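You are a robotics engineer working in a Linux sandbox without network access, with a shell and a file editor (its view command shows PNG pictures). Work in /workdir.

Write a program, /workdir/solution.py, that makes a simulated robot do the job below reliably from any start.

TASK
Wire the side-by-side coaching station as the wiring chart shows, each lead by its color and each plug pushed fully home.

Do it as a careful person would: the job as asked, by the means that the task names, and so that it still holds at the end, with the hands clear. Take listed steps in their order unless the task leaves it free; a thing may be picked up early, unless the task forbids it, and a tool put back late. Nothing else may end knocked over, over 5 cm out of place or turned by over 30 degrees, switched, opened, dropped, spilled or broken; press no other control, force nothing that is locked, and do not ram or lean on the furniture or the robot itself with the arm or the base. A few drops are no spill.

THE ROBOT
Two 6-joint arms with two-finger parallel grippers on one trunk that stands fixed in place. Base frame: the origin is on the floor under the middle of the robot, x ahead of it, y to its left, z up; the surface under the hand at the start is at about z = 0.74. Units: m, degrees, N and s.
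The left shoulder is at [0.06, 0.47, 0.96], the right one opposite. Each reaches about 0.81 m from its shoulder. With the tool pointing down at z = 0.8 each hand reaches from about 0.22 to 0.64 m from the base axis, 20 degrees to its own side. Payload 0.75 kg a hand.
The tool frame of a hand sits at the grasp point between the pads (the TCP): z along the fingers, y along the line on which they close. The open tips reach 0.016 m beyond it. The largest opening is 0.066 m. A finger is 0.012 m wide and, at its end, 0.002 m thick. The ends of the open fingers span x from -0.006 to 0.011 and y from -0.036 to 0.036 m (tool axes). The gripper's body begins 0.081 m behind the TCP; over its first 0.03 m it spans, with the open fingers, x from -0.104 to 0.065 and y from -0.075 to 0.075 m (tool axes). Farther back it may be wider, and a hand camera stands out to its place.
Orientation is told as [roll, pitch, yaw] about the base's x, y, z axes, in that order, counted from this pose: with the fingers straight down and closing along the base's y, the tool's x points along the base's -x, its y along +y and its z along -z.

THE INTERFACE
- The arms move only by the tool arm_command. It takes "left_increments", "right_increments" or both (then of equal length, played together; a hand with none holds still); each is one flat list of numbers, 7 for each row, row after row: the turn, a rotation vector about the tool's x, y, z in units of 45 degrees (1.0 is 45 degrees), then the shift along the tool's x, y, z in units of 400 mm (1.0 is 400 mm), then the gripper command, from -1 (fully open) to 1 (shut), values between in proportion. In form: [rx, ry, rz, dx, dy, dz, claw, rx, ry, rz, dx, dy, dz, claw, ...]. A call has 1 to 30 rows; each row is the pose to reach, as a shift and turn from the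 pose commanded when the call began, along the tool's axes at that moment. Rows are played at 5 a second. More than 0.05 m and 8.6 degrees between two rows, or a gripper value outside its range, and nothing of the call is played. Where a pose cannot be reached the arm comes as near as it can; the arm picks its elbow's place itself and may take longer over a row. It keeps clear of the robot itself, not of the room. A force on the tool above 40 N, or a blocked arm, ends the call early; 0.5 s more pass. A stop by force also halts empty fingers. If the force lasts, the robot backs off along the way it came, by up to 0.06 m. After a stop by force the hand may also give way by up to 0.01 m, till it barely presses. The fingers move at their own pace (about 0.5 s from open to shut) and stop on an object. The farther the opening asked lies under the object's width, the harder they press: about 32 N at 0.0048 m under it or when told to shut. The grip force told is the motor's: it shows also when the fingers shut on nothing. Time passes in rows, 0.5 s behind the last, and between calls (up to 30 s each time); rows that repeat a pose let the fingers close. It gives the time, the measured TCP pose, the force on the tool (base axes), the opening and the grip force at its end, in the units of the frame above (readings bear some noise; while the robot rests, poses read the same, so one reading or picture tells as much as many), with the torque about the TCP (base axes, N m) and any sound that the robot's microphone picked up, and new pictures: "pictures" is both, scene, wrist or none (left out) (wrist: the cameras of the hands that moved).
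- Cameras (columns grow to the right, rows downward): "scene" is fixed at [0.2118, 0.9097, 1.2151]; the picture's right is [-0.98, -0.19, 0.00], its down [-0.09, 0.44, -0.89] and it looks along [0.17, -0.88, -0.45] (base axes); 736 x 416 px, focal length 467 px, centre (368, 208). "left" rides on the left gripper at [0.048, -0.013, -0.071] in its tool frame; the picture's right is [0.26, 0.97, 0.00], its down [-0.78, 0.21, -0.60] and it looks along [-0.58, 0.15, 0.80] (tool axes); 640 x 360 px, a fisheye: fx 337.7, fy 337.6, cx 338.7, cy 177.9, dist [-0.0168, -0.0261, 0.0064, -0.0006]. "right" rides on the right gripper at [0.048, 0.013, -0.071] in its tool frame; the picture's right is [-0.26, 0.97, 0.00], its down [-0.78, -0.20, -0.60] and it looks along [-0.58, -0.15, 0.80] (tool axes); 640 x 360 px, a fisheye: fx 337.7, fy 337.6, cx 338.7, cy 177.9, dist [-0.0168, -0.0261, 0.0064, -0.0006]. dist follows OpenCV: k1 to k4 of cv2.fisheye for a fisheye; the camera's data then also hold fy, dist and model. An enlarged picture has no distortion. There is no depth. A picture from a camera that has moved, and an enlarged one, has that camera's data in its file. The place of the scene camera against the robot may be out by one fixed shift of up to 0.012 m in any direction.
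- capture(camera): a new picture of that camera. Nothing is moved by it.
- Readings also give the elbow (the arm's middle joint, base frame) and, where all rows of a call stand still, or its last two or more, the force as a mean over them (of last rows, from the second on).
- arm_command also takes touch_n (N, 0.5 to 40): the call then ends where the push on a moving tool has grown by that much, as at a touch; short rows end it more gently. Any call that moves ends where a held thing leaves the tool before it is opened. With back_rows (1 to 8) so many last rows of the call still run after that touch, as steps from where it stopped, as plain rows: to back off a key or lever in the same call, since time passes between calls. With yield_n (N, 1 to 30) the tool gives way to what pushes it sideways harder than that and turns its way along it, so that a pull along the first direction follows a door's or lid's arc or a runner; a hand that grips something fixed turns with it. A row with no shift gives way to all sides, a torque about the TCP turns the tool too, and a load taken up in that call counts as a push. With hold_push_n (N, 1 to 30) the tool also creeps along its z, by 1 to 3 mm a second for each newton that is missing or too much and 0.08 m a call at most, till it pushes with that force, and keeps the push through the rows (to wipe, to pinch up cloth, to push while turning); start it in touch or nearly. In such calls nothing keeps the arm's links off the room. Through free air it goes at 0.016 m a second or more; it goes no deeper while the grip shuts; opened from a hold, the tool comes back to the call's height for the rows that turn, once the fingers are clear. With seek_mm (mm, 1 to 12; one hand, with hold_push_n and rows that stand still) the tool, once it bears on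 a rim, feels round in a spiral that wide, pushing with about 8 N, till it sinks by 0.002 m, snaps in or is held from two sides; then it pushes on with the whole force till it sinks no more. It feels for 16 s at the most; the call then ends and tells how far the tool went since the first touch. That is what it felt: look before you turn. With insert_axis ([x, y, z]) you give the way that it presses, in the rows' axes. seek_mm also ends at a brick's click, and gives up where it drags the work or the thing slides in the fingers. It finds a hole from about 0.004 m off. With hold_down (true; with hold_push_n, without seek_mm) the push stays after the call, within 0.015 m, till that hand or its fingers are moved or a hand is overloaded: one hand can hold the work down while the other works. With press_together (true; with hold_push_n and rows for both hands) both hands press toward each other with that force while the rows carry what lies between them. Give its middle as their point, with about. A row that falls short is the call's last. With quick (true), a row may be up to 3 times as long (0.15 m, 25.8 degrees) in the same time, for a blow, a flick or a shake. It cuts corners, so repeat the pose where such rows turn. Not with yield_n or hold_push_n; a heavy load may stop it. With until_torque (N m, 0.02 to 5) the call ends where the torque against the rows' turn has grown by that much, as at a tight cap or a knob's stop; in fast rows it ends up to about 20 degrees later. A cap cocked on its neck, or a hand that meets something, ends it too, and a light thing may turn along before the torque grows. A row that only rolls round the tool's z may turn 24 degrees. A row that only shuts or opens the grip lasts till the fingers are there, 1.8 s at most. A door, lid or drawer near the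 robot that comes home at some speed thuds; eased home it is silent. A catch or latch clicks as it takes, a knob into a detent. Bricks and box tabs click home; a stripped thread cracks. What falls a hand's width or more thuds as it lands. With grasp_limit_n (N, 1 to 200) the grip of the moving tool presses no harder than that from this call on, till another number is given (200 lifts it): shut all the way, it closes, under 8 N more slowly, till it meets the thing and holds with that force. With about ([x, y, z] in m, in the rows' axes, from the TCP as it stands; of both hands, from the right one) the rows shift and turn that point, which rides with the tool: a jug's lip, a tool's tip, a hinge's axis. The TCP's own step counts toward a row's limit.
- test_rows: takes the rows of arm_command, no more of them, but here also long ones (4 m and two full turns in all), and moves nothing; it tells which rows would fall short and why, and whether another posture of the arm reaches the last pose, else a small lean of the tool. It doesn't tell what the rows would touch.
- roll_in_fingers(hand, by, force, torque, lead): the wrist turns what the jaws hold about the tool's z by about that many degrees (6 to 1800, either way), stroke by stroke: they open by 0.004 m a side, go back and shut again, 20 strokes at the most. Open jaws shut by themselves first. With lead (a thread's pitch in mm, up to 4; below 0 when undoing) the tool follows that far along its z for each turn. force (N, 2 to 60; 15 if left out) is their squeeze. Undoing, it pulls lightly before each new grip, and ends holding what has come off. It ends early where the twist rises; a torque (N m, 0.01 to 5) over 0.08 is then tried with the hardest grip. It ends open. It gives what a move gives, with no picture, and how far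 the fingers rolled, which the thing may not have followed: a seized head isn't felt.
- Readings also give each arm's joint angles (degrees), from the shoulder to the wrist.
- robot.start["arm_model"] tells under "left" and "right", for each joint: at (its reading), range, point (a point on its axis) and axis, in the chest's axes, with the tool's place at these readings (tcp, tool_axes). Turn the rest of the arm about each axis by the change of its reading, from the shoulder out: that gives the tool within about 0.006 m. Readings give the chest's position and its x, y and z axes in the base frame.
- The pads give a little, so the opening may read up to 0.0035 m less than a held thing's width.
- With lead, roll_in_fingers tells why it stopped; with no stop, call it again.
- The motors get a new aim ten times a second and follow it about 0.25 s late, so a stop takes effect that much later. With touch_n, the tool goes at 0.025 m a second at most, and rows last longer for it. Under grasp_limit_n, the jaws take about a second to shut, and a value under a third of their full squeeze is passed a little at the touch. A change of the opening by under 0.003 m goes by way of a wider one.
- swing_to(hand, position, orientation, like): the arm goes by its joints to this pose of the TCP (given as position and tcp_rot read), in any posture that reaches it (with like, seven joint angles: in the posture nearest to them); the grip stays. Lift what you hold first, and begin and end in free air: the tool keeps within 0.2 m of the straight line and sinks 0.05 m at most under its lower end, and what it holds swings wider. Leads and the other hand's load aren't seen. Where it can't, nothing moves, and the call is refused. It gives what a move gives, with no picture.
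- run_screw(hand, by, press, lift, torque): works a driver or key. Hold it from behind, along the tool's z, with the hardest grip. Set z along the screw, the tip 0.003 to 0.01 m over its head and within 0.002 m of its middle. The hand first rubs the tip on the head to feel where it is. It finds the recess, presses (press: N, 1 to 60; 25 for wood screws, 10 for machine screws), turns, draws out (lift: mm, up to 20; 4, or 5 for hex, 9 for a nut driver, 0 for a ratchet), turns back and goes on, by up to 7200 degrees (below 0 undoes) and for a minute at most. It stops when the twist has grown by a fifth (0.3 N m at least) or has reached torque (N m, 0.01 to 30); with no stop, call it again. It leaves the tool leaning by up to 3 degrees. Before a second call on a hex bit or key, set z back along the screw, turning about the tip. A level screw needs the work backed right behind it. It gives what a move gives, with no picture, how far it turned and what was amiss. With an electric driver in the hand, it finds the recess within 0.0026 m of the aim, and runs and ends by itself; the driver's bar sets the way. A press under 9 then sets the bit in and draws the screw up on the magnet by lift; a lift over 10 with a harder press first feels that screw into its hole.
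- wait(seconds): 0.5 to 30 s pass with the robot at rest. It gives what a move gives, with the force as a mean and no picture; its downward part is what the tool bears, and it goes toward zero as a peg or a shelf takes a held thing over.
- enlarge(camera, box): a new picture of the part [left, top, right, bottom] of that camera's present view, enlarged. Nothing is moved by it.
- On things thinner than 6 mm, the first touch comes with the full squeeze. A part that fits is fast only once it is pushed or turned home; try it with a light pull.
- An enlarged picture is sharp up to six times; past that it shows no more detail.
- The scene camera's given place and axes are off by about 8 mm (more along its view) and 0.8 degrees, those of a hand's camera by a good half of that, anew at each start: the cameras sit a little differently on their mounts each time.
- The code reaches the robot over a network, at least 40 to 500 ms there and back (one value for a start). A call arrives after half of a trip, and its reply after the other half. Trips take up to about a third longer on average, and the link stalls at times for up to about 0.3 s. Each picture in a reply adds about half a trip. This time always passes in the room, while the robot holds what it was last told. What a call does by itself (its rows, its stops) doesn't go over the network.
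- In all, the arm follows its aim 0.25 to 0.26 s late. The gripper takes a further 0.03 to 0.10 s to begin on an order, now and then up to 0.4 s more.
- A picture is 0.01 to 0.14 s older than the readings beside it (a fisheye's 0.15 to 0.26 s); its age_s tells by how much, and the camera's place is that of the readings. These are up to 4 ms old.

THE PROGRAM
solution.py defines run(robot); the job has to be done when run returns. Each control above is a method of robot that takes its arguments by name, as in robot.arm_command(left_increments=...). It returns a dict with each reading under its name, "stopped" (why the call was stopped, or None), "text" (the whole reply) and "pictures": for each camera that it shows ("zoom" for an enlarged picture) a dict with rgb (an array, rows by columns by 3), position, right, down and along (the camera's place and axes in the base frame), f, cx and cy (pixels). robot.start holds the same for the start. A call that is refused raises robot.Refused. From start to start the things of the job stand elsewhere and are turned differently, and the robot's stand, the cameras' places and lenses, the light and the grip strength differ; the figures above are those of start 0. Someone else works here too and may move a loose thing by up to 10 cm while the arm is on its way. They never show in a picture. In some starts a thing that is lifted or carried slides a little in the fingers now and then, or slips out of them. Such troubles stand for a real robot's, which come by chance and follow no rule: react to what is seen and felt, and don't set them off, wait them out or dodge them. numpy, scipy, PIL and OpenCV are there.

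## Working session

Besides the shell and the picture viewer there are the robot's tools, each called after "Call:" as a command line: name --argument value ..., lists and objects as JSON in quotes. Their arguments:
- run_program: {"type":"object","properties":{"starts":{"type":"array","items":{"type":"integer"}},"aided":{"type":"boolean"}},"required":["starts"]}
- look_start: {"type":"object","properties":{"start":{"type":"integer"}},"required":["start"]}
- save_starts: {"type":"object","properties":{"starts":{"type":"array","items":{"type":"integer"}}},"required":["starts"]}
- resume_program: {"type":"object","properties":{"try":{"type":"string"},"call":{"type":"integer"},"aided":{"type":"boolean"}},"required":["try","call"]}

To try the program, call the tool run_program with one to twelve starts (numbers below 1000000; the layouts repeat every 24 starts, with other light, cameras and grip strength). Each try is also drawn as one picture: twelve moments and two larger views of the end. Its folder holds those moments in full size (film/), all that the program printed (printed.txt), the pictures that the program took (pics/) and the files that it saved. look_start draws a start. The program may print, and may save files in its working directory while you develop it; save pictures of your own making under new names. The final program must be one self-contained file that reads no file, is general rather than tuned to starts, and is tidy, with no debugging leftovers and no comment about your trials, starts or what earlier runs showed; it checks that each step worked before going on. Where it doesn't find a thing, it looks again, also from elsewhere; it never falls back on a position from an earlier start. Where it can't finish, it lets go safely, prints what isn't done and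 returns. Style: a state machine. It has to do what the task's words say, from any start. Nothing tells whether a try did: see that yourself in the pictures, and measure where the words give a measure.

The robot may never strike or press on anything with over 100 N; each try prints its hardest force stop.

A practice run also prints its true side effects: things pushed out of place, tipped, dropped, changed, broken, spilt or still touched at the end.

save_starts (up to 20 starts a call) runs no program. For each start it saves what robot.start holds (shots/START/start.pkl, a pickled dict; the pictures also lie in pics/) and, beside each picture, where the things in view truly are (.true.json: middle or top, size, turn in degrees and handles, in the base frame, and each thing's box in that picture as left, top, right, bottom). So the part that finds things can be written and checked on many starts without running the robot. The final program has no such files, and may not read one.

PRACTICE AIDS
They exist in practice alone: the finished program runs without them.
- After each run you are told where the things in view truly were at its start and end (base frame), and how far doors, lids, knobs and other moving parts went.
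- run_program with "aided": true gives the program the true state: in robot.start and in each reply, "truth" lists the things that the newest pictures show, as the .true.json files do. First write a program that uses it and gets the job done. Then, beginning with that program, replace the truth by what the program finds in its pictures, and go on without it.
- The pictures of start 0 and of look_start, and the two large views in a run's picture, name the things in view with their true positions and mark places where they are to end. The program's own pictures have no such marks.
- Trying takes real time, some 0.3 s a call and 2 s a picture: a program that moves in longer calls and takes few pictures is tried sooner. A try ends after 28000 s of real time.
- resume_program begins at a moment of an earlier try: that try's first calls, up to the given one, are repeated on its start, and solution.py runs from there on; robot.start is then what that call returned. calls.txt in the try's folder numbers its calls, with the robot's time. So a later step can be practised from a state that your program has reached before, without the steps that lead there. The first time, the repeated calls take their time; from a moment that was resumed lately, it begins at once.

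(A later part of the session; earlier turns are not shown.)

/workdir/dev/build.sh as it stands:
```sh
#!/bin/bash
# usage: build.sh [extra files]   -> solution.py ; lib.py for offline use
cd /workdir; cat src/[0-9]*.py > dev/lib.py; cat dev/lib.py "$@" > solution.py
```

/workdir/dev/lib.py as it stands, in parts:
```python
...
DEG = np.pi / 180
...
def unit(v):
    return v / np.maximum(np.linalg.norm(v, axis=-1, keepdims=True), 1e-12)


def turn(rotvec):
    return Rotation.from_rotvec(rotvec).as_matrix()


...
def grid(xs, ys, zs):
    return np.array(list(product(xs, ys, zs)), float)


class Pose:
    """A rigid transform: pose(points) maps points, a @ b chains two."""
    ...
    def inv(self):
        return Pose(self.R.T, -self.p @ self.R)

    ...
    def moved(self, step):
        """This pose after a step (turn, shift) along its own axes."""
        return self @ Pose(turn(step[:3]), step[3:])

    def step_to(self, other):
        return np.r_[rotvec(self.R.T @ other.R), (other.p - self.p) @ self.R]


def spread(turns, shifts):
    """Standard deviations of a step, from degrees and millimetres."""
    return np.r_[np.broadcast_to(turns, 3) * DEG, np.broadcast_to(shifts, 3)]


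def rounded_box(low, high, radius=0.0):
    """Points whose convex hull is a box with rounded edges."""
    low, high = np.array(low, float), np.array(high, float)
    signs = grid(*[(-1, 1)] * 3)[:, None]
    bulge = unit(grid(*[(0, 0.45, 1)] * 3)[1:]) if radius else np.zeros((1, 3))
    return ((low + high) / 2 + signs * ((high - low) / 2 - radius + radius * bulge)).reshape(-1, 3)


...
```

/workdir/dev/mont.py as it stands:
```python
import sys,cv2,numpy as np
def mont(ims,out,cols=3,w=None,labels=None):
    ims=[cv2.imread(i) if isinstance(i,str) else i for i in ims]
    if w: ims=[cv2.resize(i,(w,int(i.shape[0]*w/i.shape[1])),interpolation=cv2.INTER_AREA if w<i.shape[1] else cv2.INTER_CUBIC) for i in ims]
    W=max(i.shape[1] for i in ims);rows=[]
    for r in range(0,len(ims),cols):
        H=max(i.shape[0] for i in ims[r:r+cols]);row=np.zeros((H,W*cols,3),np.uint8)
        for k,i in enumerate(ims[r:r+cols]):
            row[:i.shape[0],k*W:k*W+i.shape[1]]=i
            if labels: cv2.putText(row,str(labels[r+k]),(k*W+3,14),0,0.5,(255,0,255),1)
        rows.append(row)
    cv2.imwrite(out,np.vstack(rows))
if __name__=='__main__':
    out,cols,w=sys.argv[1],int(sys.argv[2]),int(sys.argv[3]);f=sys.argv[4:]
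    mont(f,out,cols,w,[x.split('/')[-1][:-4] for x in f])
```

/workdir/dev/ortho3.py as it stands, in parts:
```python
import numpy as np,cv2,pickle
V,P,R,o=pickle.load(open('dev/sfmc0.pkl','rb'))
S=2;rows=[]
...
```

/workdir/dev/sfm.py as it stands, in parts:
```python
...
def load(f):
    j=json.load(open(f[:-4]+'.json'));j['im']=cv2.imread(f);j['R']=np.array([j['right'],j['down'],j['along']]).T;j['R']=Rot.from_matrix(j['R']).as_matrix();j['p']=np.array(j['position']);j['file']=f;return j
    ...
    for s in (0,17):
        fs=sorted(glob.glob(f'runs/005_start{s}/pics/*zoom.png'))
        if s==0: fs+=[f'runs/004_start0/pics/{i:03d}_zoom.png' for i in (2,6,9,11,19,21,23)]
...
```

View /workdir/v/a.png

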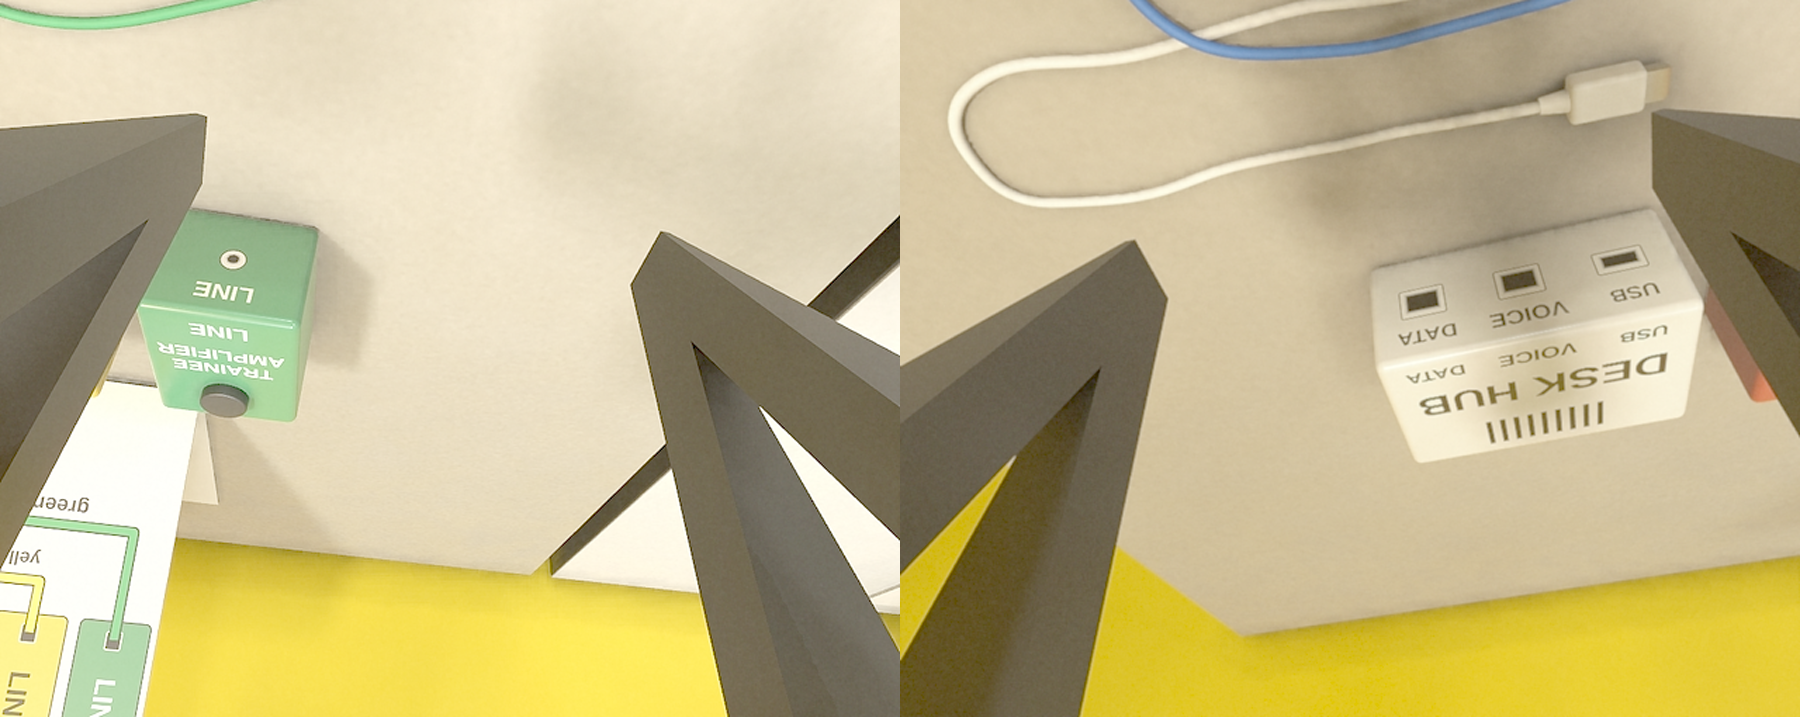

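```bash
cd /workdir; cat > src/10_models.py <<'EOF'
# ---------------------------------------------------------------- what the things look like

@dataclass
class Part:
    """A convex piece of one colour."""
    colour: str
    points: np.ndarray

    def at(self, pose):
        return Part(self.colour, pose(self.points))


@dataclass
class Socket:
    y: float
    width: float
    height: float
    face: float  # brightness of the face round it, as a share of its rim's

    @property
    def centre(self):
        return np.array([0.0, self.y, SOCKET_HEIGHT])


def device(colour, right, left, depth=80.0, rise=0.0):
    points = rounded_box((0, right, 0), (depth, left, DEVICE_HEIGHT), 3.0)
    if rise:
        points[:, 2] += (points[:, 2] > DEVICE_HEIGHT / 2) * (4.0 + rise * points[:, 0] / depth)
    return Part(colour, points)


DEVICE_HEIGHT = 54.0
SOCKET_HEIGHT = 26.0
DEVICES = [device("green", 329, 393), device("yellow", 234, 298), device("black", 44, 202),
           device("black", -129, 17, 130, 32), device("red", -247, -160), device("white", -397, -275)]
SOCKETS = {
    "trainee amplifier LINE": Socket(361, 4.0, 4.0, 0.5),
    "coach amplifier LINE": Socket(266, 4.0, 4.0, 0.65),
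    "splitter TRAINEE": Socket(181.5, 4.0, 4.0, 0.25),
    "splitter COACH": Socket(143, 4.0, 4.0, 0.25),
    "splitter RECORD": Socket(104, 4.0, 4.0, 0.25),
    "splitter PHONE": Socket(65, 12.0, 8.4, 0.25),
    "console AUDIO": Socket(-19.5, 12.0, 8.4, 0.4),
    "console NET": Socket(-89, 12.0, 8.4, 0.4),
    "recorder INPUT": Socket(-184, 4.0, 4.0, 0.4),
    "recorder USB": Socket(-223.5, 12.6, 5.0, 0.4),
    "hub USB": Socket(-297, 12.6, 5.0, 1.0),
    "hub VOICE": Socket(-337, 12.0, 8.4, 1.0),
    "hub DATA": Socket(-377, 12.0, 8.4, 1.0),
}

# Cross-sections of a finger in the tool's axes: z, least x, greatest x, thickness.
FINGER = [(15.0, -4.0, 6.0, 1.6), (-40.0, -11.0, 25.0, 17.0)]


def fingers(gap):
    half = np.vstack([grid((x0, x1), (gap / 2, gap / 2 + thick), (z,)) for z, x0, x1, thick in FINGER])
    return [Part("black", half * (1, side, 1)) for side in (-1, 1)]


EOF
cat > src/20_view.py <<'EOF'
# ---------------------------------------------------------------- pictures

# The mix of red, green and blue that is high on each colour once the table is made grey.
COLOUR_MIX = {"green": (-1, 1, 0), "red": (1, -1, 0), "yellow": (0.3, 0.5, -0.8), "blue": (-0.6, 0, 0.6),
              "black": (-0.4, -0.4, 0), "white": (0, 0.3, 0.7), "metal": (0, 0.4, 0.6)}


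def ramp(value, low, high):
    return np.clip((value - low) / (high - low), 0, 1)


def sample(image, uv, outside=0.0):
    """The image's values at pixel places of any array shape."""
    flat = np.asarray(uv, np.float32).reshape(-1, 2) - 0.5
    rows = np.resize(flat, (len(flat) // 1024 + 1, 1024, 2))
    values = cv2.remap(image, rows, None, cv2.INTER_LINEAR, borderValue=(outside,) * 4)
    return values.reshape(-1, *image.shape[2:])[:len(flat)].reshape(uv.shape[:-1] + image.shape[2:])


def colour_map(image, colour):
    """How much (0 to 1) each pixel of an image, in which the table reads 1, is of that colour."""
    r, g, b = np.moveaxis(np.log(image + 0.05), -1, 0)
    if colour == "green":
        return ramp(g - r, 0.2, 0.5) * ramp(g - b, -0.15, 0.05)
    if colour == "red":
        return ramp(r - g, 0.3, 0.6)
    if colour == "yellow":
        return ramp(g - b, 0.4, 0.8) * ramp(abs(r - g - 0.1), 0.45, 0.3)
    if colour == "blue":
        return ramp(b - r, 0.6, 1.0) * ramp(b - g, 0.1, 0.3)
    plain = ramp(abs(r - g + 0.05), 0.45, 0.25)
    if colour == "black":
        return ramp(r, -0.35, -0.75) * plain
    return ramp(b, 0.15, 0.4) * ramp(g, -0.1, 0.1) * plain


class View:
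    """An undistorted picture with its camera's pose; `hidden` marks pixels that show the robot."""

    def __init__(self, picture, pose):
        self.rgb, self.pose, self.f = picture["rgb"], pose, picture["f"]
        self.centre = np.array([picture["cx"], picture["cy"]])
        self.hidden = np.zeros(self.rgb.shape[:2], np.uint8)

    @cached_property
    def image(self):
        """The picture divided by the table's colour."""
        image = self.rgb.astype(np.float32)
        pixels = image[::4, ::4].reshape(-1, 3) + 1
        red, blue = pixels[:, 0] / pixels[:, 1], pixels[:, 2] / pixels[:, 1]
        beige = (red > 1.07) & (red < 1.45) & (blue > 0.5) & (blue < 0.9) & (pixels[:, 1] > 60)
        table = np.median(pixels[beige], axis=0) if beige.sum() > 200 else np.float32([165, 140, 100])
        return image / table

    def project(self, points):
        local = self.pose.inv(points)
        return local[..., :2] / np.maximum(local[..., 2:], 1.0) * self.f + self.centre

    def pixels_per_mm(self, points):
        return self.f / np.maximum(self.pose.inv(points)[..., 2], 1.0)

    def shows(self, points):
        return sample(self.hidden, self.project(points), 255) == 0

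    def hull(self, points):
        """Indices of the points that form the convex outline, and their pixel places."""
        uv = self.project(points)
        order = cv2.convexHull(uv.astype(np.float32), returnPoints=False).ravel()
        return order, uv[order]

    def hide(self, parts, margin):
        """Marks what the parts cover, and `margin` mm round it."""
        for part in parts:
            if self.pose.inv(part.points)[:, 2].max() > 1.0:
                corners = np.int32(np.clip(self.hull(part.points)[1], -30000, 30000))
                width = 2 * margin * self.pixels_per_mm(part.points).min()
                cv2.fillConvexPoly(self.hidden, corners, 255)
                cv2.polylines(self.hidden, [corners], True, 255, int(np.clip(width, 1, 200)))

    def outline(self, parts, spacing):
        """For each part, its visible outline: points, and outward normals in the picture."""
        hulls = [self.hull(part.points) for part in parts]
        sides = [unit(np.roll(uv, -1, axis=0) - uv)[:, ::-1] * (1, -1) for _, uv in hulls]
        for i, (part, (order, _)) in enumerate(zip(parts, hulls)):
            corners = part.points[np.r_[order, order[0]]]
            if self.pose.inv(corners)[:, 2].min() < 5.0:
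                continue
            scale = self.pixels_per_mm(corners.mean(axis=0))
            run = np.r_[0, np.cumsum(np.linalg.norm(np.diff(self.project(corners), axis=0), axis=1))]
            marks = np.arange(0.5 * spacing * scale, run[-1], spacing * scale)
            points = np.stack([np.interp(marks, run, corners[:, k]) for k in range(3)], axis=1)
            normals = sides[i][np.searchsorted(run, marks) - 1]
            keep = self.shows(points)
            for j, (_, uv) in enumerate(hulls):
                if j != i:
                    beyond = self.project(points) @ sides[j].T - np.sum(uv * sides[j], axis=1)
                    keep &= beyond.max(axis=1) > 0.3 * scale
            if keep.any():
                yield part.colour, points[keep], normals[keep]

    def planes(self, uv, normals):
        """The planes through the camera that show as lines through uv with these normals."""
        tilt = -np.sum((uv - self.centre) * normals, axis=1) / self.f
        across = unit(np.c_[normals, tilt]) @ self.pose.R.T
        return np.c_[across, across @ self.pose.p]

    def edge_clues(self, parts, spacing, reach):
        """Rows (point, plane, weight): each outline point lies in the plane of the edge found by it."""
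        clues = [np.zeros((0, 8))]
        for colour, points, normals in self.outline(parts, spacing):
            span = max(reach * self.pixels_per_mm(points).mean(), 2.5)
            step = max(0.5, span / 20)
            offsets = np.arange(-np.ceil(span / step) - 4, np.ceil(span / step) + 5) * step
            uv = self.project(points)
            lines = uv[:, None] + offsets[:, None] * normals[:, None]
            beside = normals[:, None, ::-1] * (1, -1)
            strips = np.mean([sample(self.image, lines + k * beside) for k in (-2, -1, 0, 1, 2)], axis=0)
            slope = -ndimage.gaussian_filter1d(strips @ COLOUR_MIX[colour], 1.5, axis=1, order=1)
            if colour == "metal":
                slope = abs(slope)
            slope *= 1 - ndimage.maximum_filter1d(sample(self.hidden, lines, 255), 9, axis=1) / 255
            slope /= strips.mean(axis=(1, 2))[:, None] + 0.2
            crest = (slope >= np.roll(slope, 1, 1)) & (slope > np.roll(slope, -1, 1)) & (abs(offsets) <= span)
            score = np.sqrt(np.maximum(slope, 0)) * crest * np.exp(-0.7 * (offsets / span) ** 2)
            rows, best = np.arange(len(uv)), np.clip(score.argmax(axis=1), 1, len(offsets) - 2)
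            before, peak, after = (slope[rows, best + k] for k in (-1, 0, 1))
            found = offsets[best] + step * 0.5 * (after - before) / np.maximum(2 * peak - before - after, 1e-6)
            weight = ramp(peak, 0.005, 0.025) * crest[rows, best]
            found = np.where(weight > 0, found, 0)
            clues.append(np.c_[points, self.planes(uv + found[:, None] * normals, normals), weight])
        return np.vstack(clues)


def misfit(clues):
    return np.sum(clues[:, :3] * clues[:, 3:6], axis=1) - clues[:, 6]


def solve_pose(clues, pose, prior, sigma, noise):
    """Moves a thing, whose points the clues give at `pose`, onto their planes: (pose, covariance)."""
    local, across = pose.inv(clues[:, :3]), clues[:, 3:6]
    for loose in (4, 2, 1, 1, 1):
        miss = np.sum(pose(local) * across, axis=1) - clues[:, 6]
        weight = clues[:, 7] / (1 + (miss / (2 * noise * loose)) ** 2) ** 2 / (3 * noise) ** 2
        slopes = np.c_[np.cross(local, across @ pose.R), across @ pose.R]
        covariance = np.linalg.inv(slopes.T * weight @ slopes + np.diag(sigma ** -2))
        pose = pose.moved(covariance @ (pose.step_to(prior) / sigma ** 2 - slopes.T @ (weight * miss)))
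    return pose, covariance


def search_pose(views, parts, pose, sigma, depths, spacing, tries=3000):
    """Random search for the pose with each part's colour inside its outline and not outside it."""
    probes = []
    for view in views:
        for colour, points, normals in view.outline([part.at(pose) for part in parts], spacing):
            if colour != "metal":
                out = view.planes(view.project(points), normals)[:, :3]
                pairs = [np.vstack([points + side * d * out for d in depths]) for side in (-1, 1)]
                likeness = np.where(view.hidden > 0, np.nan, colour_map(view.image, colour))
                probes.append((view, likeness.astype(np.float32), pose.inv(np.array(pairs))))

    def scores(steps):
        turns, total = np.swapaxes(turn(steps[:, :3]), 1, 2), np.zeros(len(steps))
        for view, likeness, pairs in probes:
            inner, outer = (sample(likeness, view.project(pose(p @ turns + steps[:, None, 3:])), np.nan) for p in pairs)
            total += np.nansum(inner - outer, axis=1)
        return total

    random = np.random.default_rng(0)
    steps = random.normal(size=(tries, 6)) * sigma
    for shrink in (0.4, 0.3, 0.2, 0.12, 0.07, 0.04):
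        best = steps[np.argsort(-scores(steps))[:12]]
        steps = np.vstack([best, np.repeat(best, 30, axis=0) + random.normal(size=(360, 6)) * sigma * shrink])
    return pose.moved(steps[scores(steps).argmax()])


def fit_pose(views, parts, pose, prior, sigma, reaches, spacing):
    """Fits a thing's outline to the edges in the views: (pose, covariance, share of outline found)."""
    for reach in reaches:
        placed = [part.at(pose) for part in parts]
        clues = np.vstack([view.edge_clues(placed, spacing, reach) for view in views])
        pose, covariance = solve_pose(clues, pose, prior, sigma, reach / 6)
    found = np.sum(np.minimum(2 * clues[:, 7], 1) * (abs(misfit(clues)) < reach / 2))
    return pose, covariance, found / max(len(clues), 10)


EOF
cat > dev/util.py <<'EOF'
import sys;sys.path.insert(0,'/workdir/dev')
from lib import *
import lib,pickle,glob,json,time
from mont import mont
np.set_printoptions(precision=2,suppress=True,linewidth=200)
def loadpic(f):
    j=json.load(open(f[:-4]+'.json'));j['rgb']=cv2.imread(f)[:,:,::-1].copy();return j
def campose(j): return Pose(Rotation.from_matrix(np.array([j['right'],j['down'],j['along']]).T).as_matrix(),np.array(j['position'])*1000)
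MOUNT={'left':Pose(Rotation.from_matrix(np.array([[.256,.967,0],[-.775,.206,-.597],[-.577,.153,.802]]).T).as_matrix(),(48,-13,-71)),
 'right':Pose(Rotation.from_matrix(np.array([[-.256,.967,0],[-.775,-.206,-.597],[-.577,-.153,.802]]).T).as_matrix(),(48,13,-71))}
def draw(v,parts,im=None,col=(255,0,255),spacing=1,gamma=1):
    if im is None: im=(255*(v.rgb[:,:,::-1]/255)**gamma).astype('u1').copy()
    for c,p,n in v.outline(parts,spacing):
        for u in v.project(p): cv2.circle(im,tuple(np.int32((u-.5)*16)),10,col,-1,cv2.LINE_AA,4)
    return im
EOF
cat > dev/fing.py <<'EOF'
from util import *
from scipy.optimize import least_squares
D=[]
for s in (0,17,21):
    fs=sorted(glob.glob(f'runs/005_start{s}/pics/*zoom.png'))
    for f,n in ((fs[0],'left'),(fs[8],'right')): D.append([View(loadpic(f),MOUNT[n]),Pose()])
for s in range(24):
    d=pickle.load(open(f'shots/{s}/start.pkl','rb'))
    for n in ('left','right'):
        c=d['pictures'][n];K=np.array([[c['f'],0,c['cx']-.5],[0,c['fy'],c['cy']-.5],[0,0,1]]);K2=np.array([[400,0,319.5],[0,400,199.5],[0,0,1.]])
        D.append([View(dict(rgb=cv2.fisheye.undistortImage(c['rgb'],K,c['dist'],Knew=K2,new_size=(640,420)),f=400,cx=320,cy=200),MOUNT[n]),Pose()])
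sg=spread(.4,4)
for d in D: d[1]=search_pose([d[0]],fingers(66),Pose(),sg,(1,3),4,500)
x0=np.array([15,-4,6,1.6,-11,25,17.])
for it in range(4):
    C=[]
    for d in D:
        d[1],cov,q=fit_pose([d[0]],fingers(66),d[1],Pose(),sg,(2,1),1.5)
        c=d[0].edge_clues([p.at(d[1]) for p in fingers(66)],1.5,2 if it<2 else 1);c[:,:3]=d[1].inv(c[:,:3]);C.append(c[c[:,2]>-35])
    def warp(P,x):
        t=(P[:,2]+40)/(x0[0]+40);f=lambda x,a,b:x[a]*t+x[b]*(1-t)
        u=(P[:,0]-f(x0,1,4))/(f(x0,2,5)-f(x0,1,4));w=(abs(P[:,1])-33)/f(x0,3,6)
        return np.c_[f(x,1,4)+u*(f(x,2,5)-f(x,1,4)),np.sign(P[:,1])*(33+w*f(x,3,6)),-40+t*(x[0]+40)]
    def res(x):
        r=[]
        for d,c in zip(D,C):
            c=c.copy();L=warp(c[:,:3],x);c[:,:3]=d[1](L);p,_=solve_pose(c,d[1],Pose(),sg,.3);c[:,:3]=p(L);r+=[misfit(c)*c[:,7],Pose().step_to(p)/sg*.1]
        return np.concatenate(r)
    r=least_squares(res,x0,loss='cauchy',f_scale=.15,diff_step=1e-3,max_nfev=8);x0=r.x;print(x0,np.median(abs(r.fun)))
    lib.FINGER[:]=[tuple(x0[:4]),(-40,*x0[4:])]
S=np.array([Pose().step_to(d[1]) for d in D]);S[:,:3]/=DEG;print(S[:8],S.mean(0),S.std(0))
mont([draw(d[0],[p.at(d[1]) for p in fingers(66)],gamma=.6) for d in D[:3]],'v/a.png',3)
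EOF
dev/build.sh; time python3 dev/fing.py
```

```text
[ 22.99  -4.62   6.22  -3.51 -16.06  20.53  26.38] 0.06928454252721039
[ 22.33  -4.49   7.19  -3.55 -15.72  20.12  26.7 ] 0.02775201238376468
[ 21.27  -3.94   8.46  -3.54 -14.9   20.99  26.63] 0.013940555060397486
[ 21.02  -3.53   8.9   -3.51 -14.63  21.41  26.39] 0.017153664715433073
[[-0.06 -0.13  0.15 -0.04  1.81 -0.78]
 [ 0.03 -0.03 -0.08 -0.6   2.91 -0.43]
 [-0.04 -0.12  0.6  -0.38 -0.02  4.52]
 [-0.03 -0.17  0.03 -2.79  3.51 -0.88]
 [-0.02 -0.14  0.27  3.1   0.55 -3.58]
 [-0.41  0.2   0.11  0.8   2.64  0.54]
 [ 0.02 -0.17 -0.04  0.12  1.18 -1.23]
 [ 0.04  0.02 -0.11  0.23  2.92 -2.76]] [ 0.   -0.01 -0.02 -0.72  0.68 -0.83] [0.12 0.16 0.25 2.83 2.35 2.89]
real	0m13.295s
user	0m14.338s
sys	0m0.472s
```

View /workdir/v/a.png

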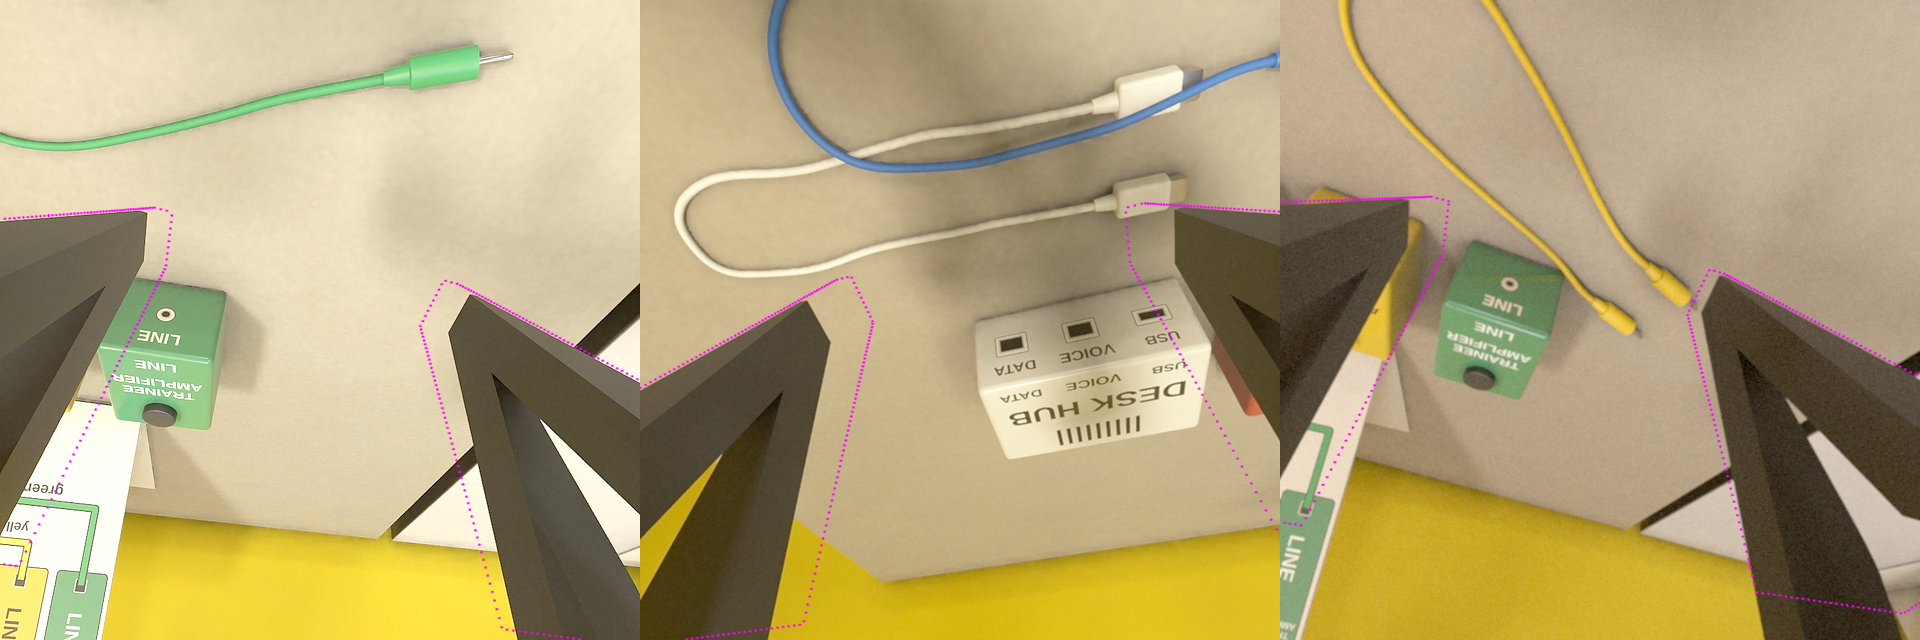

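```bash
cd /workdir; cat > dev/fing2.py <<'EOF'
from util import *
from scipy.optimize import least_squares
fs=sorted(glob.glob(f'runs/005_start0/pics/*zoom.png'))
VL=View(loadpic(fs[0]),MOUNT['left']);VR=View(loadpic(fs[8]),MOUNT['right'])
obs=[(0,-1,[(207,116),(202,184),(196,113),(0,128),(0,232),(0,570)]),(0,1,[(661,232),(631,286),(668,233),(900,345),(900,389),(729,717)]),
(1,-1,[(1135,240),(1167,298),(1127,241),(900,364),(900,428),(1080,717)]),(1,1,[(1651,112),(1652,187),(1665,109),(1800,117),(1800,166),(1800,427)])]
def res(x):
    r=[]
    for h,s,P in obs:
        P=(np.array(P)-(900*h,0))*640/900+(0,130);T=Pose().moved(x[7+6*h:13+6*h]);v=(VL,VR)[h];pr=lambda a,t,z:v.project(T([a,s*(33+t),z]))
        A=[pr(x[2],0,x[0]),pr(x[1],0,x[0]),pr(x[2],x[3],x[0])];B=[pr(x[5],0,-40),pr(x[4],0,-40),pr(x[5],x[6],-40)]
        for k in range(3): r+=list(A[k]-P[k])
        for k,j in ((2,3),(0,4),(1,5)): d=unit(B[k]-A[k]);e=P[j]-A[k];r.append(d[0]*e[1]-d[1]*e[0])
    return np.r_[r,x[7:]/np.tile(spread(.3,3),2)*.5]
r=least_squares(res,np.r_[15,-4,6,1.6,-11,25,17.,np.zeros(12)]);print(r.x,abs(r.fun).max())
open('dev/fx.txt','w').write(str(r.x[:7].tolist()))
EOF
python3 dev/fing2.py; sed -i 's/^x0=.*//; s/^sg=spread(.4,4)/sg=spread(.3,3);x0=np.array(eval(open("dev\/fx.txt").read()));lib.FINGER[:]=[tuple(x0[:4]),(-40,*x0[4:])]/' dev/fing.py; python3 dev/fing.py
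```

```text
[ 9.09  1.59 11.53  1.28 -7.09 23.43 18.73 -0.02 -0.   -0.01 -1.41  1.43  4.87  0.03  0.    0.01  1.36  4.17 -4.8 ] 8.501511822701886
[ 16.2   -0.91   9.25   0.29 -12.04  21.76  21.45] 0.07199725986805561
[ 16.68   0.57  11.16  -1.46 -10.58  23.34  21.18] 0.07086092690890666
[ 13.08  -0.29   9.23  -1.45 -12.95  20.59  21.26] 0.06915750755107197
[ 10.24  -0.61   8.85  -1.59 -12.82  18.38  23.3 ] 0.044347171469814484
[[-0.22  0.06  0.05  1.87  0.7  -6.53]
 [-0.07  0.05  0.   -0.59  5.59 -2.4 ]
 [-0.16 -0.07  0.05  1.33 -3.53 -1.72]
 [ 0.03 -0.03  0.    0.24  3.79 -9.52]
 [-0.19 -0.03  0.04  2.82 -1.16 -3.82]
 [ 0.31  0.04 -0.06  1.79 -0.39 -6.32]
 [-0.24 -0.06  0.03  2.75  0.55 -3.28]
 [ 0.26 -0.07 -0.12  0.45  6.87 -3.59]] [ 0.01 -0.02 -0.02  0.48  0.56 -3.69] [0.18 0.09 0.07 2.75 3.11 2.85]
```

View /workdir/v/a.png

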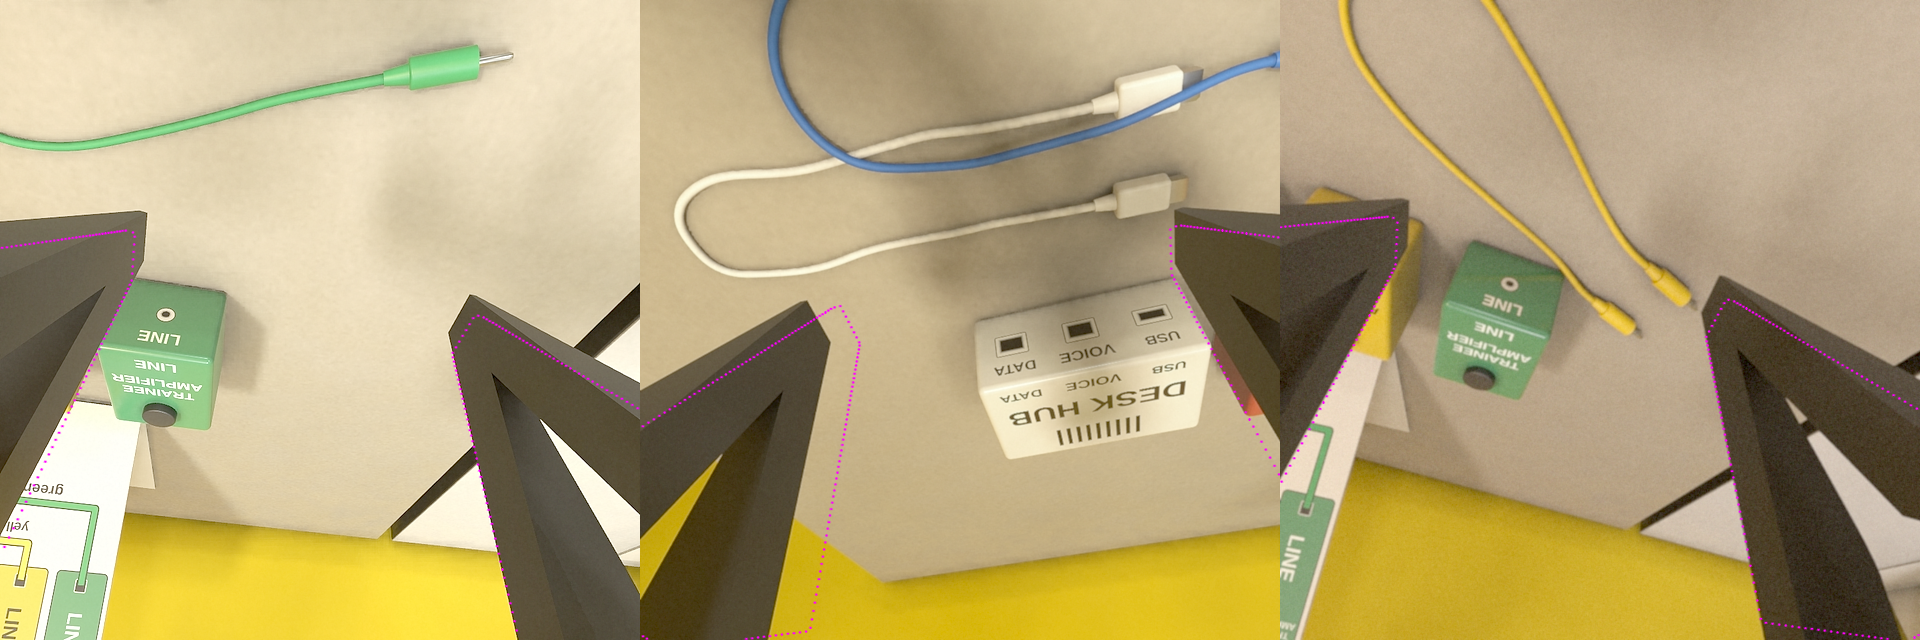

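```bash
cd /workdir; sed -i 's/B=\[pr(x\[5\],0,-40),pr(x\[4\],0,-40)/B=[pr(x[5],x[19],-40),pr(x[4],x[19],-40)/; s/x\[7:\]\//x[7:19]\//; s/np.zeros(12)/np.zeros(13)/' dev/fing2.py; cat >> dev/fing2.py <<'EOF'
print(r.fun)
x=r.x
def fing(gap):
    half=np.vstack([grid(x[1:3],(gap/2,gap/2+x[3]),(x[0],)),grid(x[4:6],(gap/2+x[19],gap/2+x[6]),(-40,))]);return [Part('black',half*(1,s,1)) for s in (-1,1)]
T=Pose().moved(x[7:13]);c=VL.edge_clues([p.at(T) for p in fing(66)],4,2);print(misfit(c),c[:,7])
T2=search_pose([VL],fing(66),Pose(),spread(.3,3),(1,3),4,500);print(T2.p,T.p)
EOF
python3 dev/fing2.py
```

```text
[  8.59   1.88  11.73   1.35 -20.57  19.93  33.22   0.04   0.     0.02  -1.27   2.55   4.65  -0.01   0.01  -0.01   1.22   3.47  -4.57   7.82] 6.560532028266877
[ 0.34  1.28 -1.    0.68  0.53  1.54 -0.62 -4.72  3.75  0.5  -1.98 -0.07 -3.01  1.21 -1.3  -2.23 -6.56  4.19 -0.36 -0.3   0.63 -0.16 -1.23  0.59 -0.45 -0.94  1.96  0.53  0.77  0.99  0.51 -0.84  0.8
  0.92  0.5  -1.08  4.27  0.2   1.82 -0.21  0.43  0.78 -0.8   0.68 -0.51  0.2   0.58 -0.76]
[-0.05 -0.17 -0.1  -0.05 -0.    0.05  0.04  0.13 -0.21  0.22  0.28  0.34  0.38  0.48  0.11  0.07  0.02 -0.01 -0.06 -0.1  -0.12 -0.18 -0.21 -0.2   0.    0.   -0.    0.    0.    0.   -0.74 -0.7  -0.65
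 -0.61 -0.57 -0.52 -0.65 -0.45 -0.4  -0.35 -0.31 -0.26 -0.18  0.07  0.01  0.25  0.3   0.36  0.39  0.44  0.49  0.54 -0.    0.63  0.68] [1. 1. 1. 1. 1. 1. 1. 1. 1. 1. 1. 1. 1. 1. 1. 1. 1. 1. 1. 1. 1. 1. 1. 1. 0. 0. 0. 0. 0. 0. 1. 1. 1. 1. 1. 1. 1. 1. 1. 1. 1. 1. 1. 1. 1. 1. 1. 1. 1. 1. 1. 1. 0. 1. 1.]
[-1.83  1.94  6.5 ] [-1.27  2.55  4.65]
```

```bash
cd /workdir; sed -i 's/np.tile(spread(.3,3),2)/np.tile(spread(2,3),2)/' dev/fing2.py; python3 dev/fing2.py | head -3;  sed -i 's/^sg=spread(.3,3)/sg=spread(1.5,3)/; s/(1,3),4,500/(1,3),4,1500/' dev/fing.py; python3 dev/fing.py
```

```text
[  7.71   2.32  12.1    1.35 -27.25  18.9   40.92   0.11   0.02   0.05  -1.06   3.29   4.16  -0.04   0.03  -0.02   0.89   2.91  -3.9   12.55] 3.638677419260034
[ 1.11  0.76 -2.21  1.28  0.82  0.87 -1.33 -1.4   1.11  0.69 -1.39 -1.1  -3.64  1.1  -0.76 -2.84 -3.58  3.51 -0.83  0.08  0.87 -1.21 -1.54  0.94  0.01 -2.57  3.35  0.14  0.91  1.28  0.56 -0.91  0.86
  0.68 -0.3  -0.19  1.6   0.22  0.77 -0.18  0.55  0.69 -0.6   0.4  -0.32  0.15  0.49 -0.65]
[ 11.44   3.44  11.33   1.77 -26.68  23.7   16.54] 0.03853388431975885
[ 14.61   1.43  10.09   1.87 -19.81  21.63  23.98] 0.03442727199581662
[ 15.59   0.11   9.75   1.75 -13.26  21.09  26.03] 0.025017260457868673
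[ 16.11  -0.81   9.05   1.57 -12.36  21.28  23.27] 0.02953086105162228
[[  0.43  -0.55   0.38   0.68   1.58  -2.69]
 [ -0.68  -0.35  -0.78   2.77   2.66 -10.16]
 [  1.21   0.06  -0.05   0.28  -3.1    2.33]
 [ -1.36  -0.49  -1.13  -1.22   2.52  -4.88]
 [  1.12  -0.25   0.16   1.82  -0.57   0.44]
 [ -0.99   0.33  -0.02   0.37  -1.52  -1.15]
 [ -1.16  -0.28  -1.31  -1.33  -0.53   2.9 ]
 [ -0.88  -0.    -0.63   3.27   3.14 -11.56]] [-0.21 -0.14 -0.12 -0.43  0.47 -1.68] [1.18 0.49 0.71 3.21 2.28 3.56]
```

```bash
cd /workdir; python3 - <<'EOF'
import re
s=open('src/10_models.py').read()
s=s.replace("4.0, 4.0","4.4, 4.4").replace("12.0, 8.4","12.6, 8.9").replace("12.6, 5.0","12.9, 5.4")
s=re.sub(r", 0\.(5|65|25|4)\),","),",s).replace("face: float  #","face: float = 0.25  #")
open('src/10_models.py','w').write(s)
EOF
cat > src/30_station.py <<'EOF'
# ---------------------------------------------------------------- finding the station

def socket_pattern(socket, step):
    """A socket seen from the front: dark hole, grey bevel, pale rim, thin dark line, face."""
    half = np.array([socket.width, socket.height]) / 2
    y, z = np.meshgrid(*(np.arange(-n, n + 1) * step for n in np.ceil((half + 4.5) / step)))
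    if socket.width == socket.height:
        out = np.hypot(y, z) - half[0]
    else:
        out = np.maximum(abs(y) - half[0], abs(z) - half[1])
    shades = np.interp(out, (-0.2, 0.2, 0.6, 1.0, 2.7, 3.05, 3.4), (0.1, 0.65, 0.65, 1, 1, socket.face / 2, socket.face))
    return cv2.GaussianBlur(shades.astype(np.float32), (0, 0), 1.0)


def peak_of(scores):
    """The highest score and its place, in cells (column, row) from the middle."""
    inner = scores[1:-1, 1:-1]
    row, column = np.add(np.unravel_index(inner.argmax(), inner.shape), 1)
    trios = np.array([scores[row, column - 1:column + 2], scores[row - 1:row + 2, column]])
    fine = 0.5 * (trios[:, 2] - trios[:, 0]) / np.maximum(2 * trios[:, 1] - trios[:, 0] - trios[:, 2], 1e-6)
    return scores[row, column], (column, row) + np.clip(fine, -1, 1) - (np.array(scores.shape[::-1]) - 1) / 2


def find_socket(view, socket, reach):
    """Where on the front face the view shows this socket, or None if it is not seen empty."""
    step = 0.2
    pattern = socket_pattern(socket, step)
    cells = np.array(pattern.shape[::-1]) // 2 + int(reach / step) + 2
    y, z = np.meshgrid(*(np.arange(-n, n + 1) * step for n in cells))
    patch = sample(view.image, view.project(socket.centre + y[..., None] * Y + z[..., None] * Z)).min(axis=2)
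    score, (dy, dz) = peak_of(cv2.matchTemplate(patch, pattern, cv2.TM_CCOEFF_NORMED))
    place = socket.centre + step * (dy * Y + dz * Z)
    rim = grid((0,), (-0.5, 0.5), (-0.5, 0.5)) * (0, socket.width + 4, socket.height + 4)
    return place if score > 0.78 and view.shows(place + rim).all() else None


def socket_clues(view, reach):
    clues = [np.zeros((0, 8))]
    for socket in SOCKETS.values():
        place = find_socket(view, socket, reach) if view.shows(socket.centre) else None
        if place is not None:
            planes = view.planes(view.project([place, place]), np.eye(2))
            clues.append(np.c_[[socket.centre] * 2, planes, (40, 40)])
    return np.vstack(clues)


def locate_view(view, focus, doubt):
    """Corrects the view's pose, which is off by about `doubt` mm at `focus`, against the devices.

    Returns the covariance of the station's step about `focus`, or None if the devices were not found.
    """
    guess, frame = view.pose, Pose(p=focus)
    sigma = spread(min(0.6 + 0.25 * doubt, 3.5), doubt)
    if doubt > 3:
        found = search_pose([view], [part.at(frame.inv) for part in DEVICES], frame, sigma, (3, 9), 12)
        view.pose = frame @ found.inv @ guess
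    for reach in (5, 3.5, 2, 1.2, 0.8):
        edges, sockets = view.edge_clues(DEVICES, 3, reach), socket_clues(view, 1.5 * reach)
        prior = view.pose @ guess.inv @ frame
        found, covariance = solve_pose(np.vstack([edges, sockets]), frame, prior, sigma, reach / 5)
        view.pose = frame @ found.inv @ view.pose
    matched = np.sum((edges[:, 7] > 0.3) & (abs(misfit(edges)) < 0.5))
    if np.sum(abs(misfit(sockets)) < 0.5) >= 2 and matched > max(0.3 * len(edges), 20):
        return covariance
    view.pose = guess
    return None


EOF
cat > dev/stat.py <<'EOF'
from util import *
from scipy.optimize import least_squares
lib.FINGER[:]=[(16,-1,9,1.6),(-40,-12,22,23)]
V,P,R,o=pickle.load(open('dev/sfmc0.pkl','rb'));S=Pose(R,o*1000+[0,0,10]);W=[]
def mk(f,pose):
    j=loadpic(f);v=View(j,MOUNT['left' if j['right'][0]<0 else 'right']);v.hide(fingers(66),6);v.pose=pose;return v
def focus(v):
    d=v.pose.R[:,2];t=np.clip(((np.array([0,0,26])-v.pose.p)*[1,0,1])@d,50,500);return np.array([0,v.pose.p[1]+t*d[1],26])
for a in V:
    v=mk(a['file'],S.inv@Pose(a['R'],a['p']*1000));ok=locate_view(v,focus(v),6) is not None;print(int(ok),end='')
    if ok:W.append(v)
S=Pose(turn([0,0,-.04]),(571,35,740));t=time.time()
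for f in sorted(glob.glob(f'runs/005_start17/pics/*zoom.png')):
    v=mk(f,S.inv@campose(loadpic(f)));ok=locate_view(v,focus(v),14) is not None;print(int(ok),end='')
    if ok:W.append(v)
print(time.time()-t)
so=list(SOCKETS.values())
x0=np.r_[[s.y for s in so],np.ravel([[d.points[:,1].min(),d.points[:,1].max()] for d in DEVICES]),26,54,80,130,32,4]
def build(x):
    lib.DEVICE_HEIGHT=x[26];D=[device(d.colour,x[13+2*i],x[14+2*i],x[28] if i==3 else x[27],x[29] if i==3 else 0) for i,d in enumerate(DEVICES)]
    D[3].points[:,2]+=(D[3].points[:,2]>30)*(x[30]-4);return D
for it in range(4):
    C=[]
    for v in W:
        locate_view(v,focus(v),3);e=v.edge_clues(DEVICES,2,[3,2,1,1][it]);s=socket_clues(v,4);C.append((e,s))
    def warp(e,s,x):
        e=e.copy();s=s.copy();k=np.argmin(abs(s[:,1:2]-x0[:13]),1);s[:,1]=x[k];s[:,2]=x[25]
        i=np.argmax((e[:,1:2]>x0[13:25:2]-1)&(e[:,1:2]<x0[14:26:2]+1),1);u=(e[:,1]-x0[13+2*i])/(x0[14+2*i]-x0[13+2*i]);e[:,1]=x[13+2*i]*(1-u)+u*x[14+2*i]
        u=e[:,0]/x0[27+(i==3)];e[:,0]=u*x[27+(i==3)];h=lambda x:x[26]+(i==3)*(x[30]+u*x[29]);e[:,2]*=h(x)/h(x0);return np.vstack([e,s])
    def res(x):
        r=[(x[:31]-x0)*.02,[(x[:13].mean()-x0[:13].mean())*10,(x[0]-x[12]-738)*30]]
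        for n,(e,s) in enumerate(C):
            c=warp(e,s,x);F=Pose(p=focus(W[n]));c[:,:3]=F.moved(x[31+6*n:37+6*n]*[.01,.01,.01,1,1,1])(F.inv(c[:,:3]));m=misfit(c);r+=[m*np.sqrt(c[:,7])/(1+(m/[.6,.4,.2,.2][it])**2*(c[:,7]<2))**.4,x[31+6*n:37+6*n]*.01]
        return np.concatenate(r)
    x=np.r_[x0,np.zeros(6*len(W))]
    for k in range(5):
        r=res(x);J=np.array([(res(x+1e-4*d)-r)/1e-4 for d in np.eye(len(x))]).T;x=x-np.linalg.lstsq(J,r)[0]
    x0=x[:31];print(x0,np.median(abs(r)))
    DEVICES[:]=build(x0);lib.SOCKET_HEIGHT=x0[25]
    for s,y in zip(so,x0):s.y=y
pickle.dump(W,open('dev/W.pkl','wb'))
mont([draw(v,DEVICES,spacing=2) for v in [W[i] for i in (1,3,10,11,20,-3)]],'v/a.png',3,560)
EOF
dev/build.sh; time python3 dev/stat.py
```

```text
1111111111111111111001011111011011110113.7903029918670654
[ 359.54  266.51  183.38  144.32  105.73   67.15  -19.66  -89.54 -183.25 -225.07 -298.64 -338.5  -378.46  328.05  390.91  234.77  298.35   45.78  204.83 -128.52   18.5  -248.43 -159.76 -400.38
 -275.98   26.12   55.77   80.65  124.72   37.2     0.69] 0.11947340203003182
[ 359.45  266.41  183.46  144.46  105.82   67.12  -20.38  -89.78 -182.83 -224.73 -298.49 -338.46 -378.55  327.55  390.76  234.57  298.32   45.81  204.91 -128.22   18.52 -248.15 -159.28 -400.48
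 -275.73   26.21   55.93   80.74  120.88   36.25    1.19] 0.09431997849280008
[ 359.5   266.33  183.22  144.26  105.54   66.78  -20.84  -89.83 -182.16 -224.19 -298.26 -338.34 -378.5   327.43  390.86  234.42  298.13   45.39  204.76 -127.8    18.04 -247.74 -158.53 -400.65
 -275.32   26.3    56.04   81.07  117.97   35.92    1.18] 0.07284103627044866
[ 359.55  266.23  183.04  144.05  105.32   66.57  -21.    -89.62 -181.89 -223.96 -298.1  -338.23 -378.45  327.42  390.97  234.29  298.07   45.13  204.59 -127.6    17.78 -247.54 -158.21 -400.69
 -275.12   26.28   56.03   81.47  115.93   36.62    0.13] 0.07276673744179417
real	0m51.082s
user	0m53.089s
sys	0m1.091s
```

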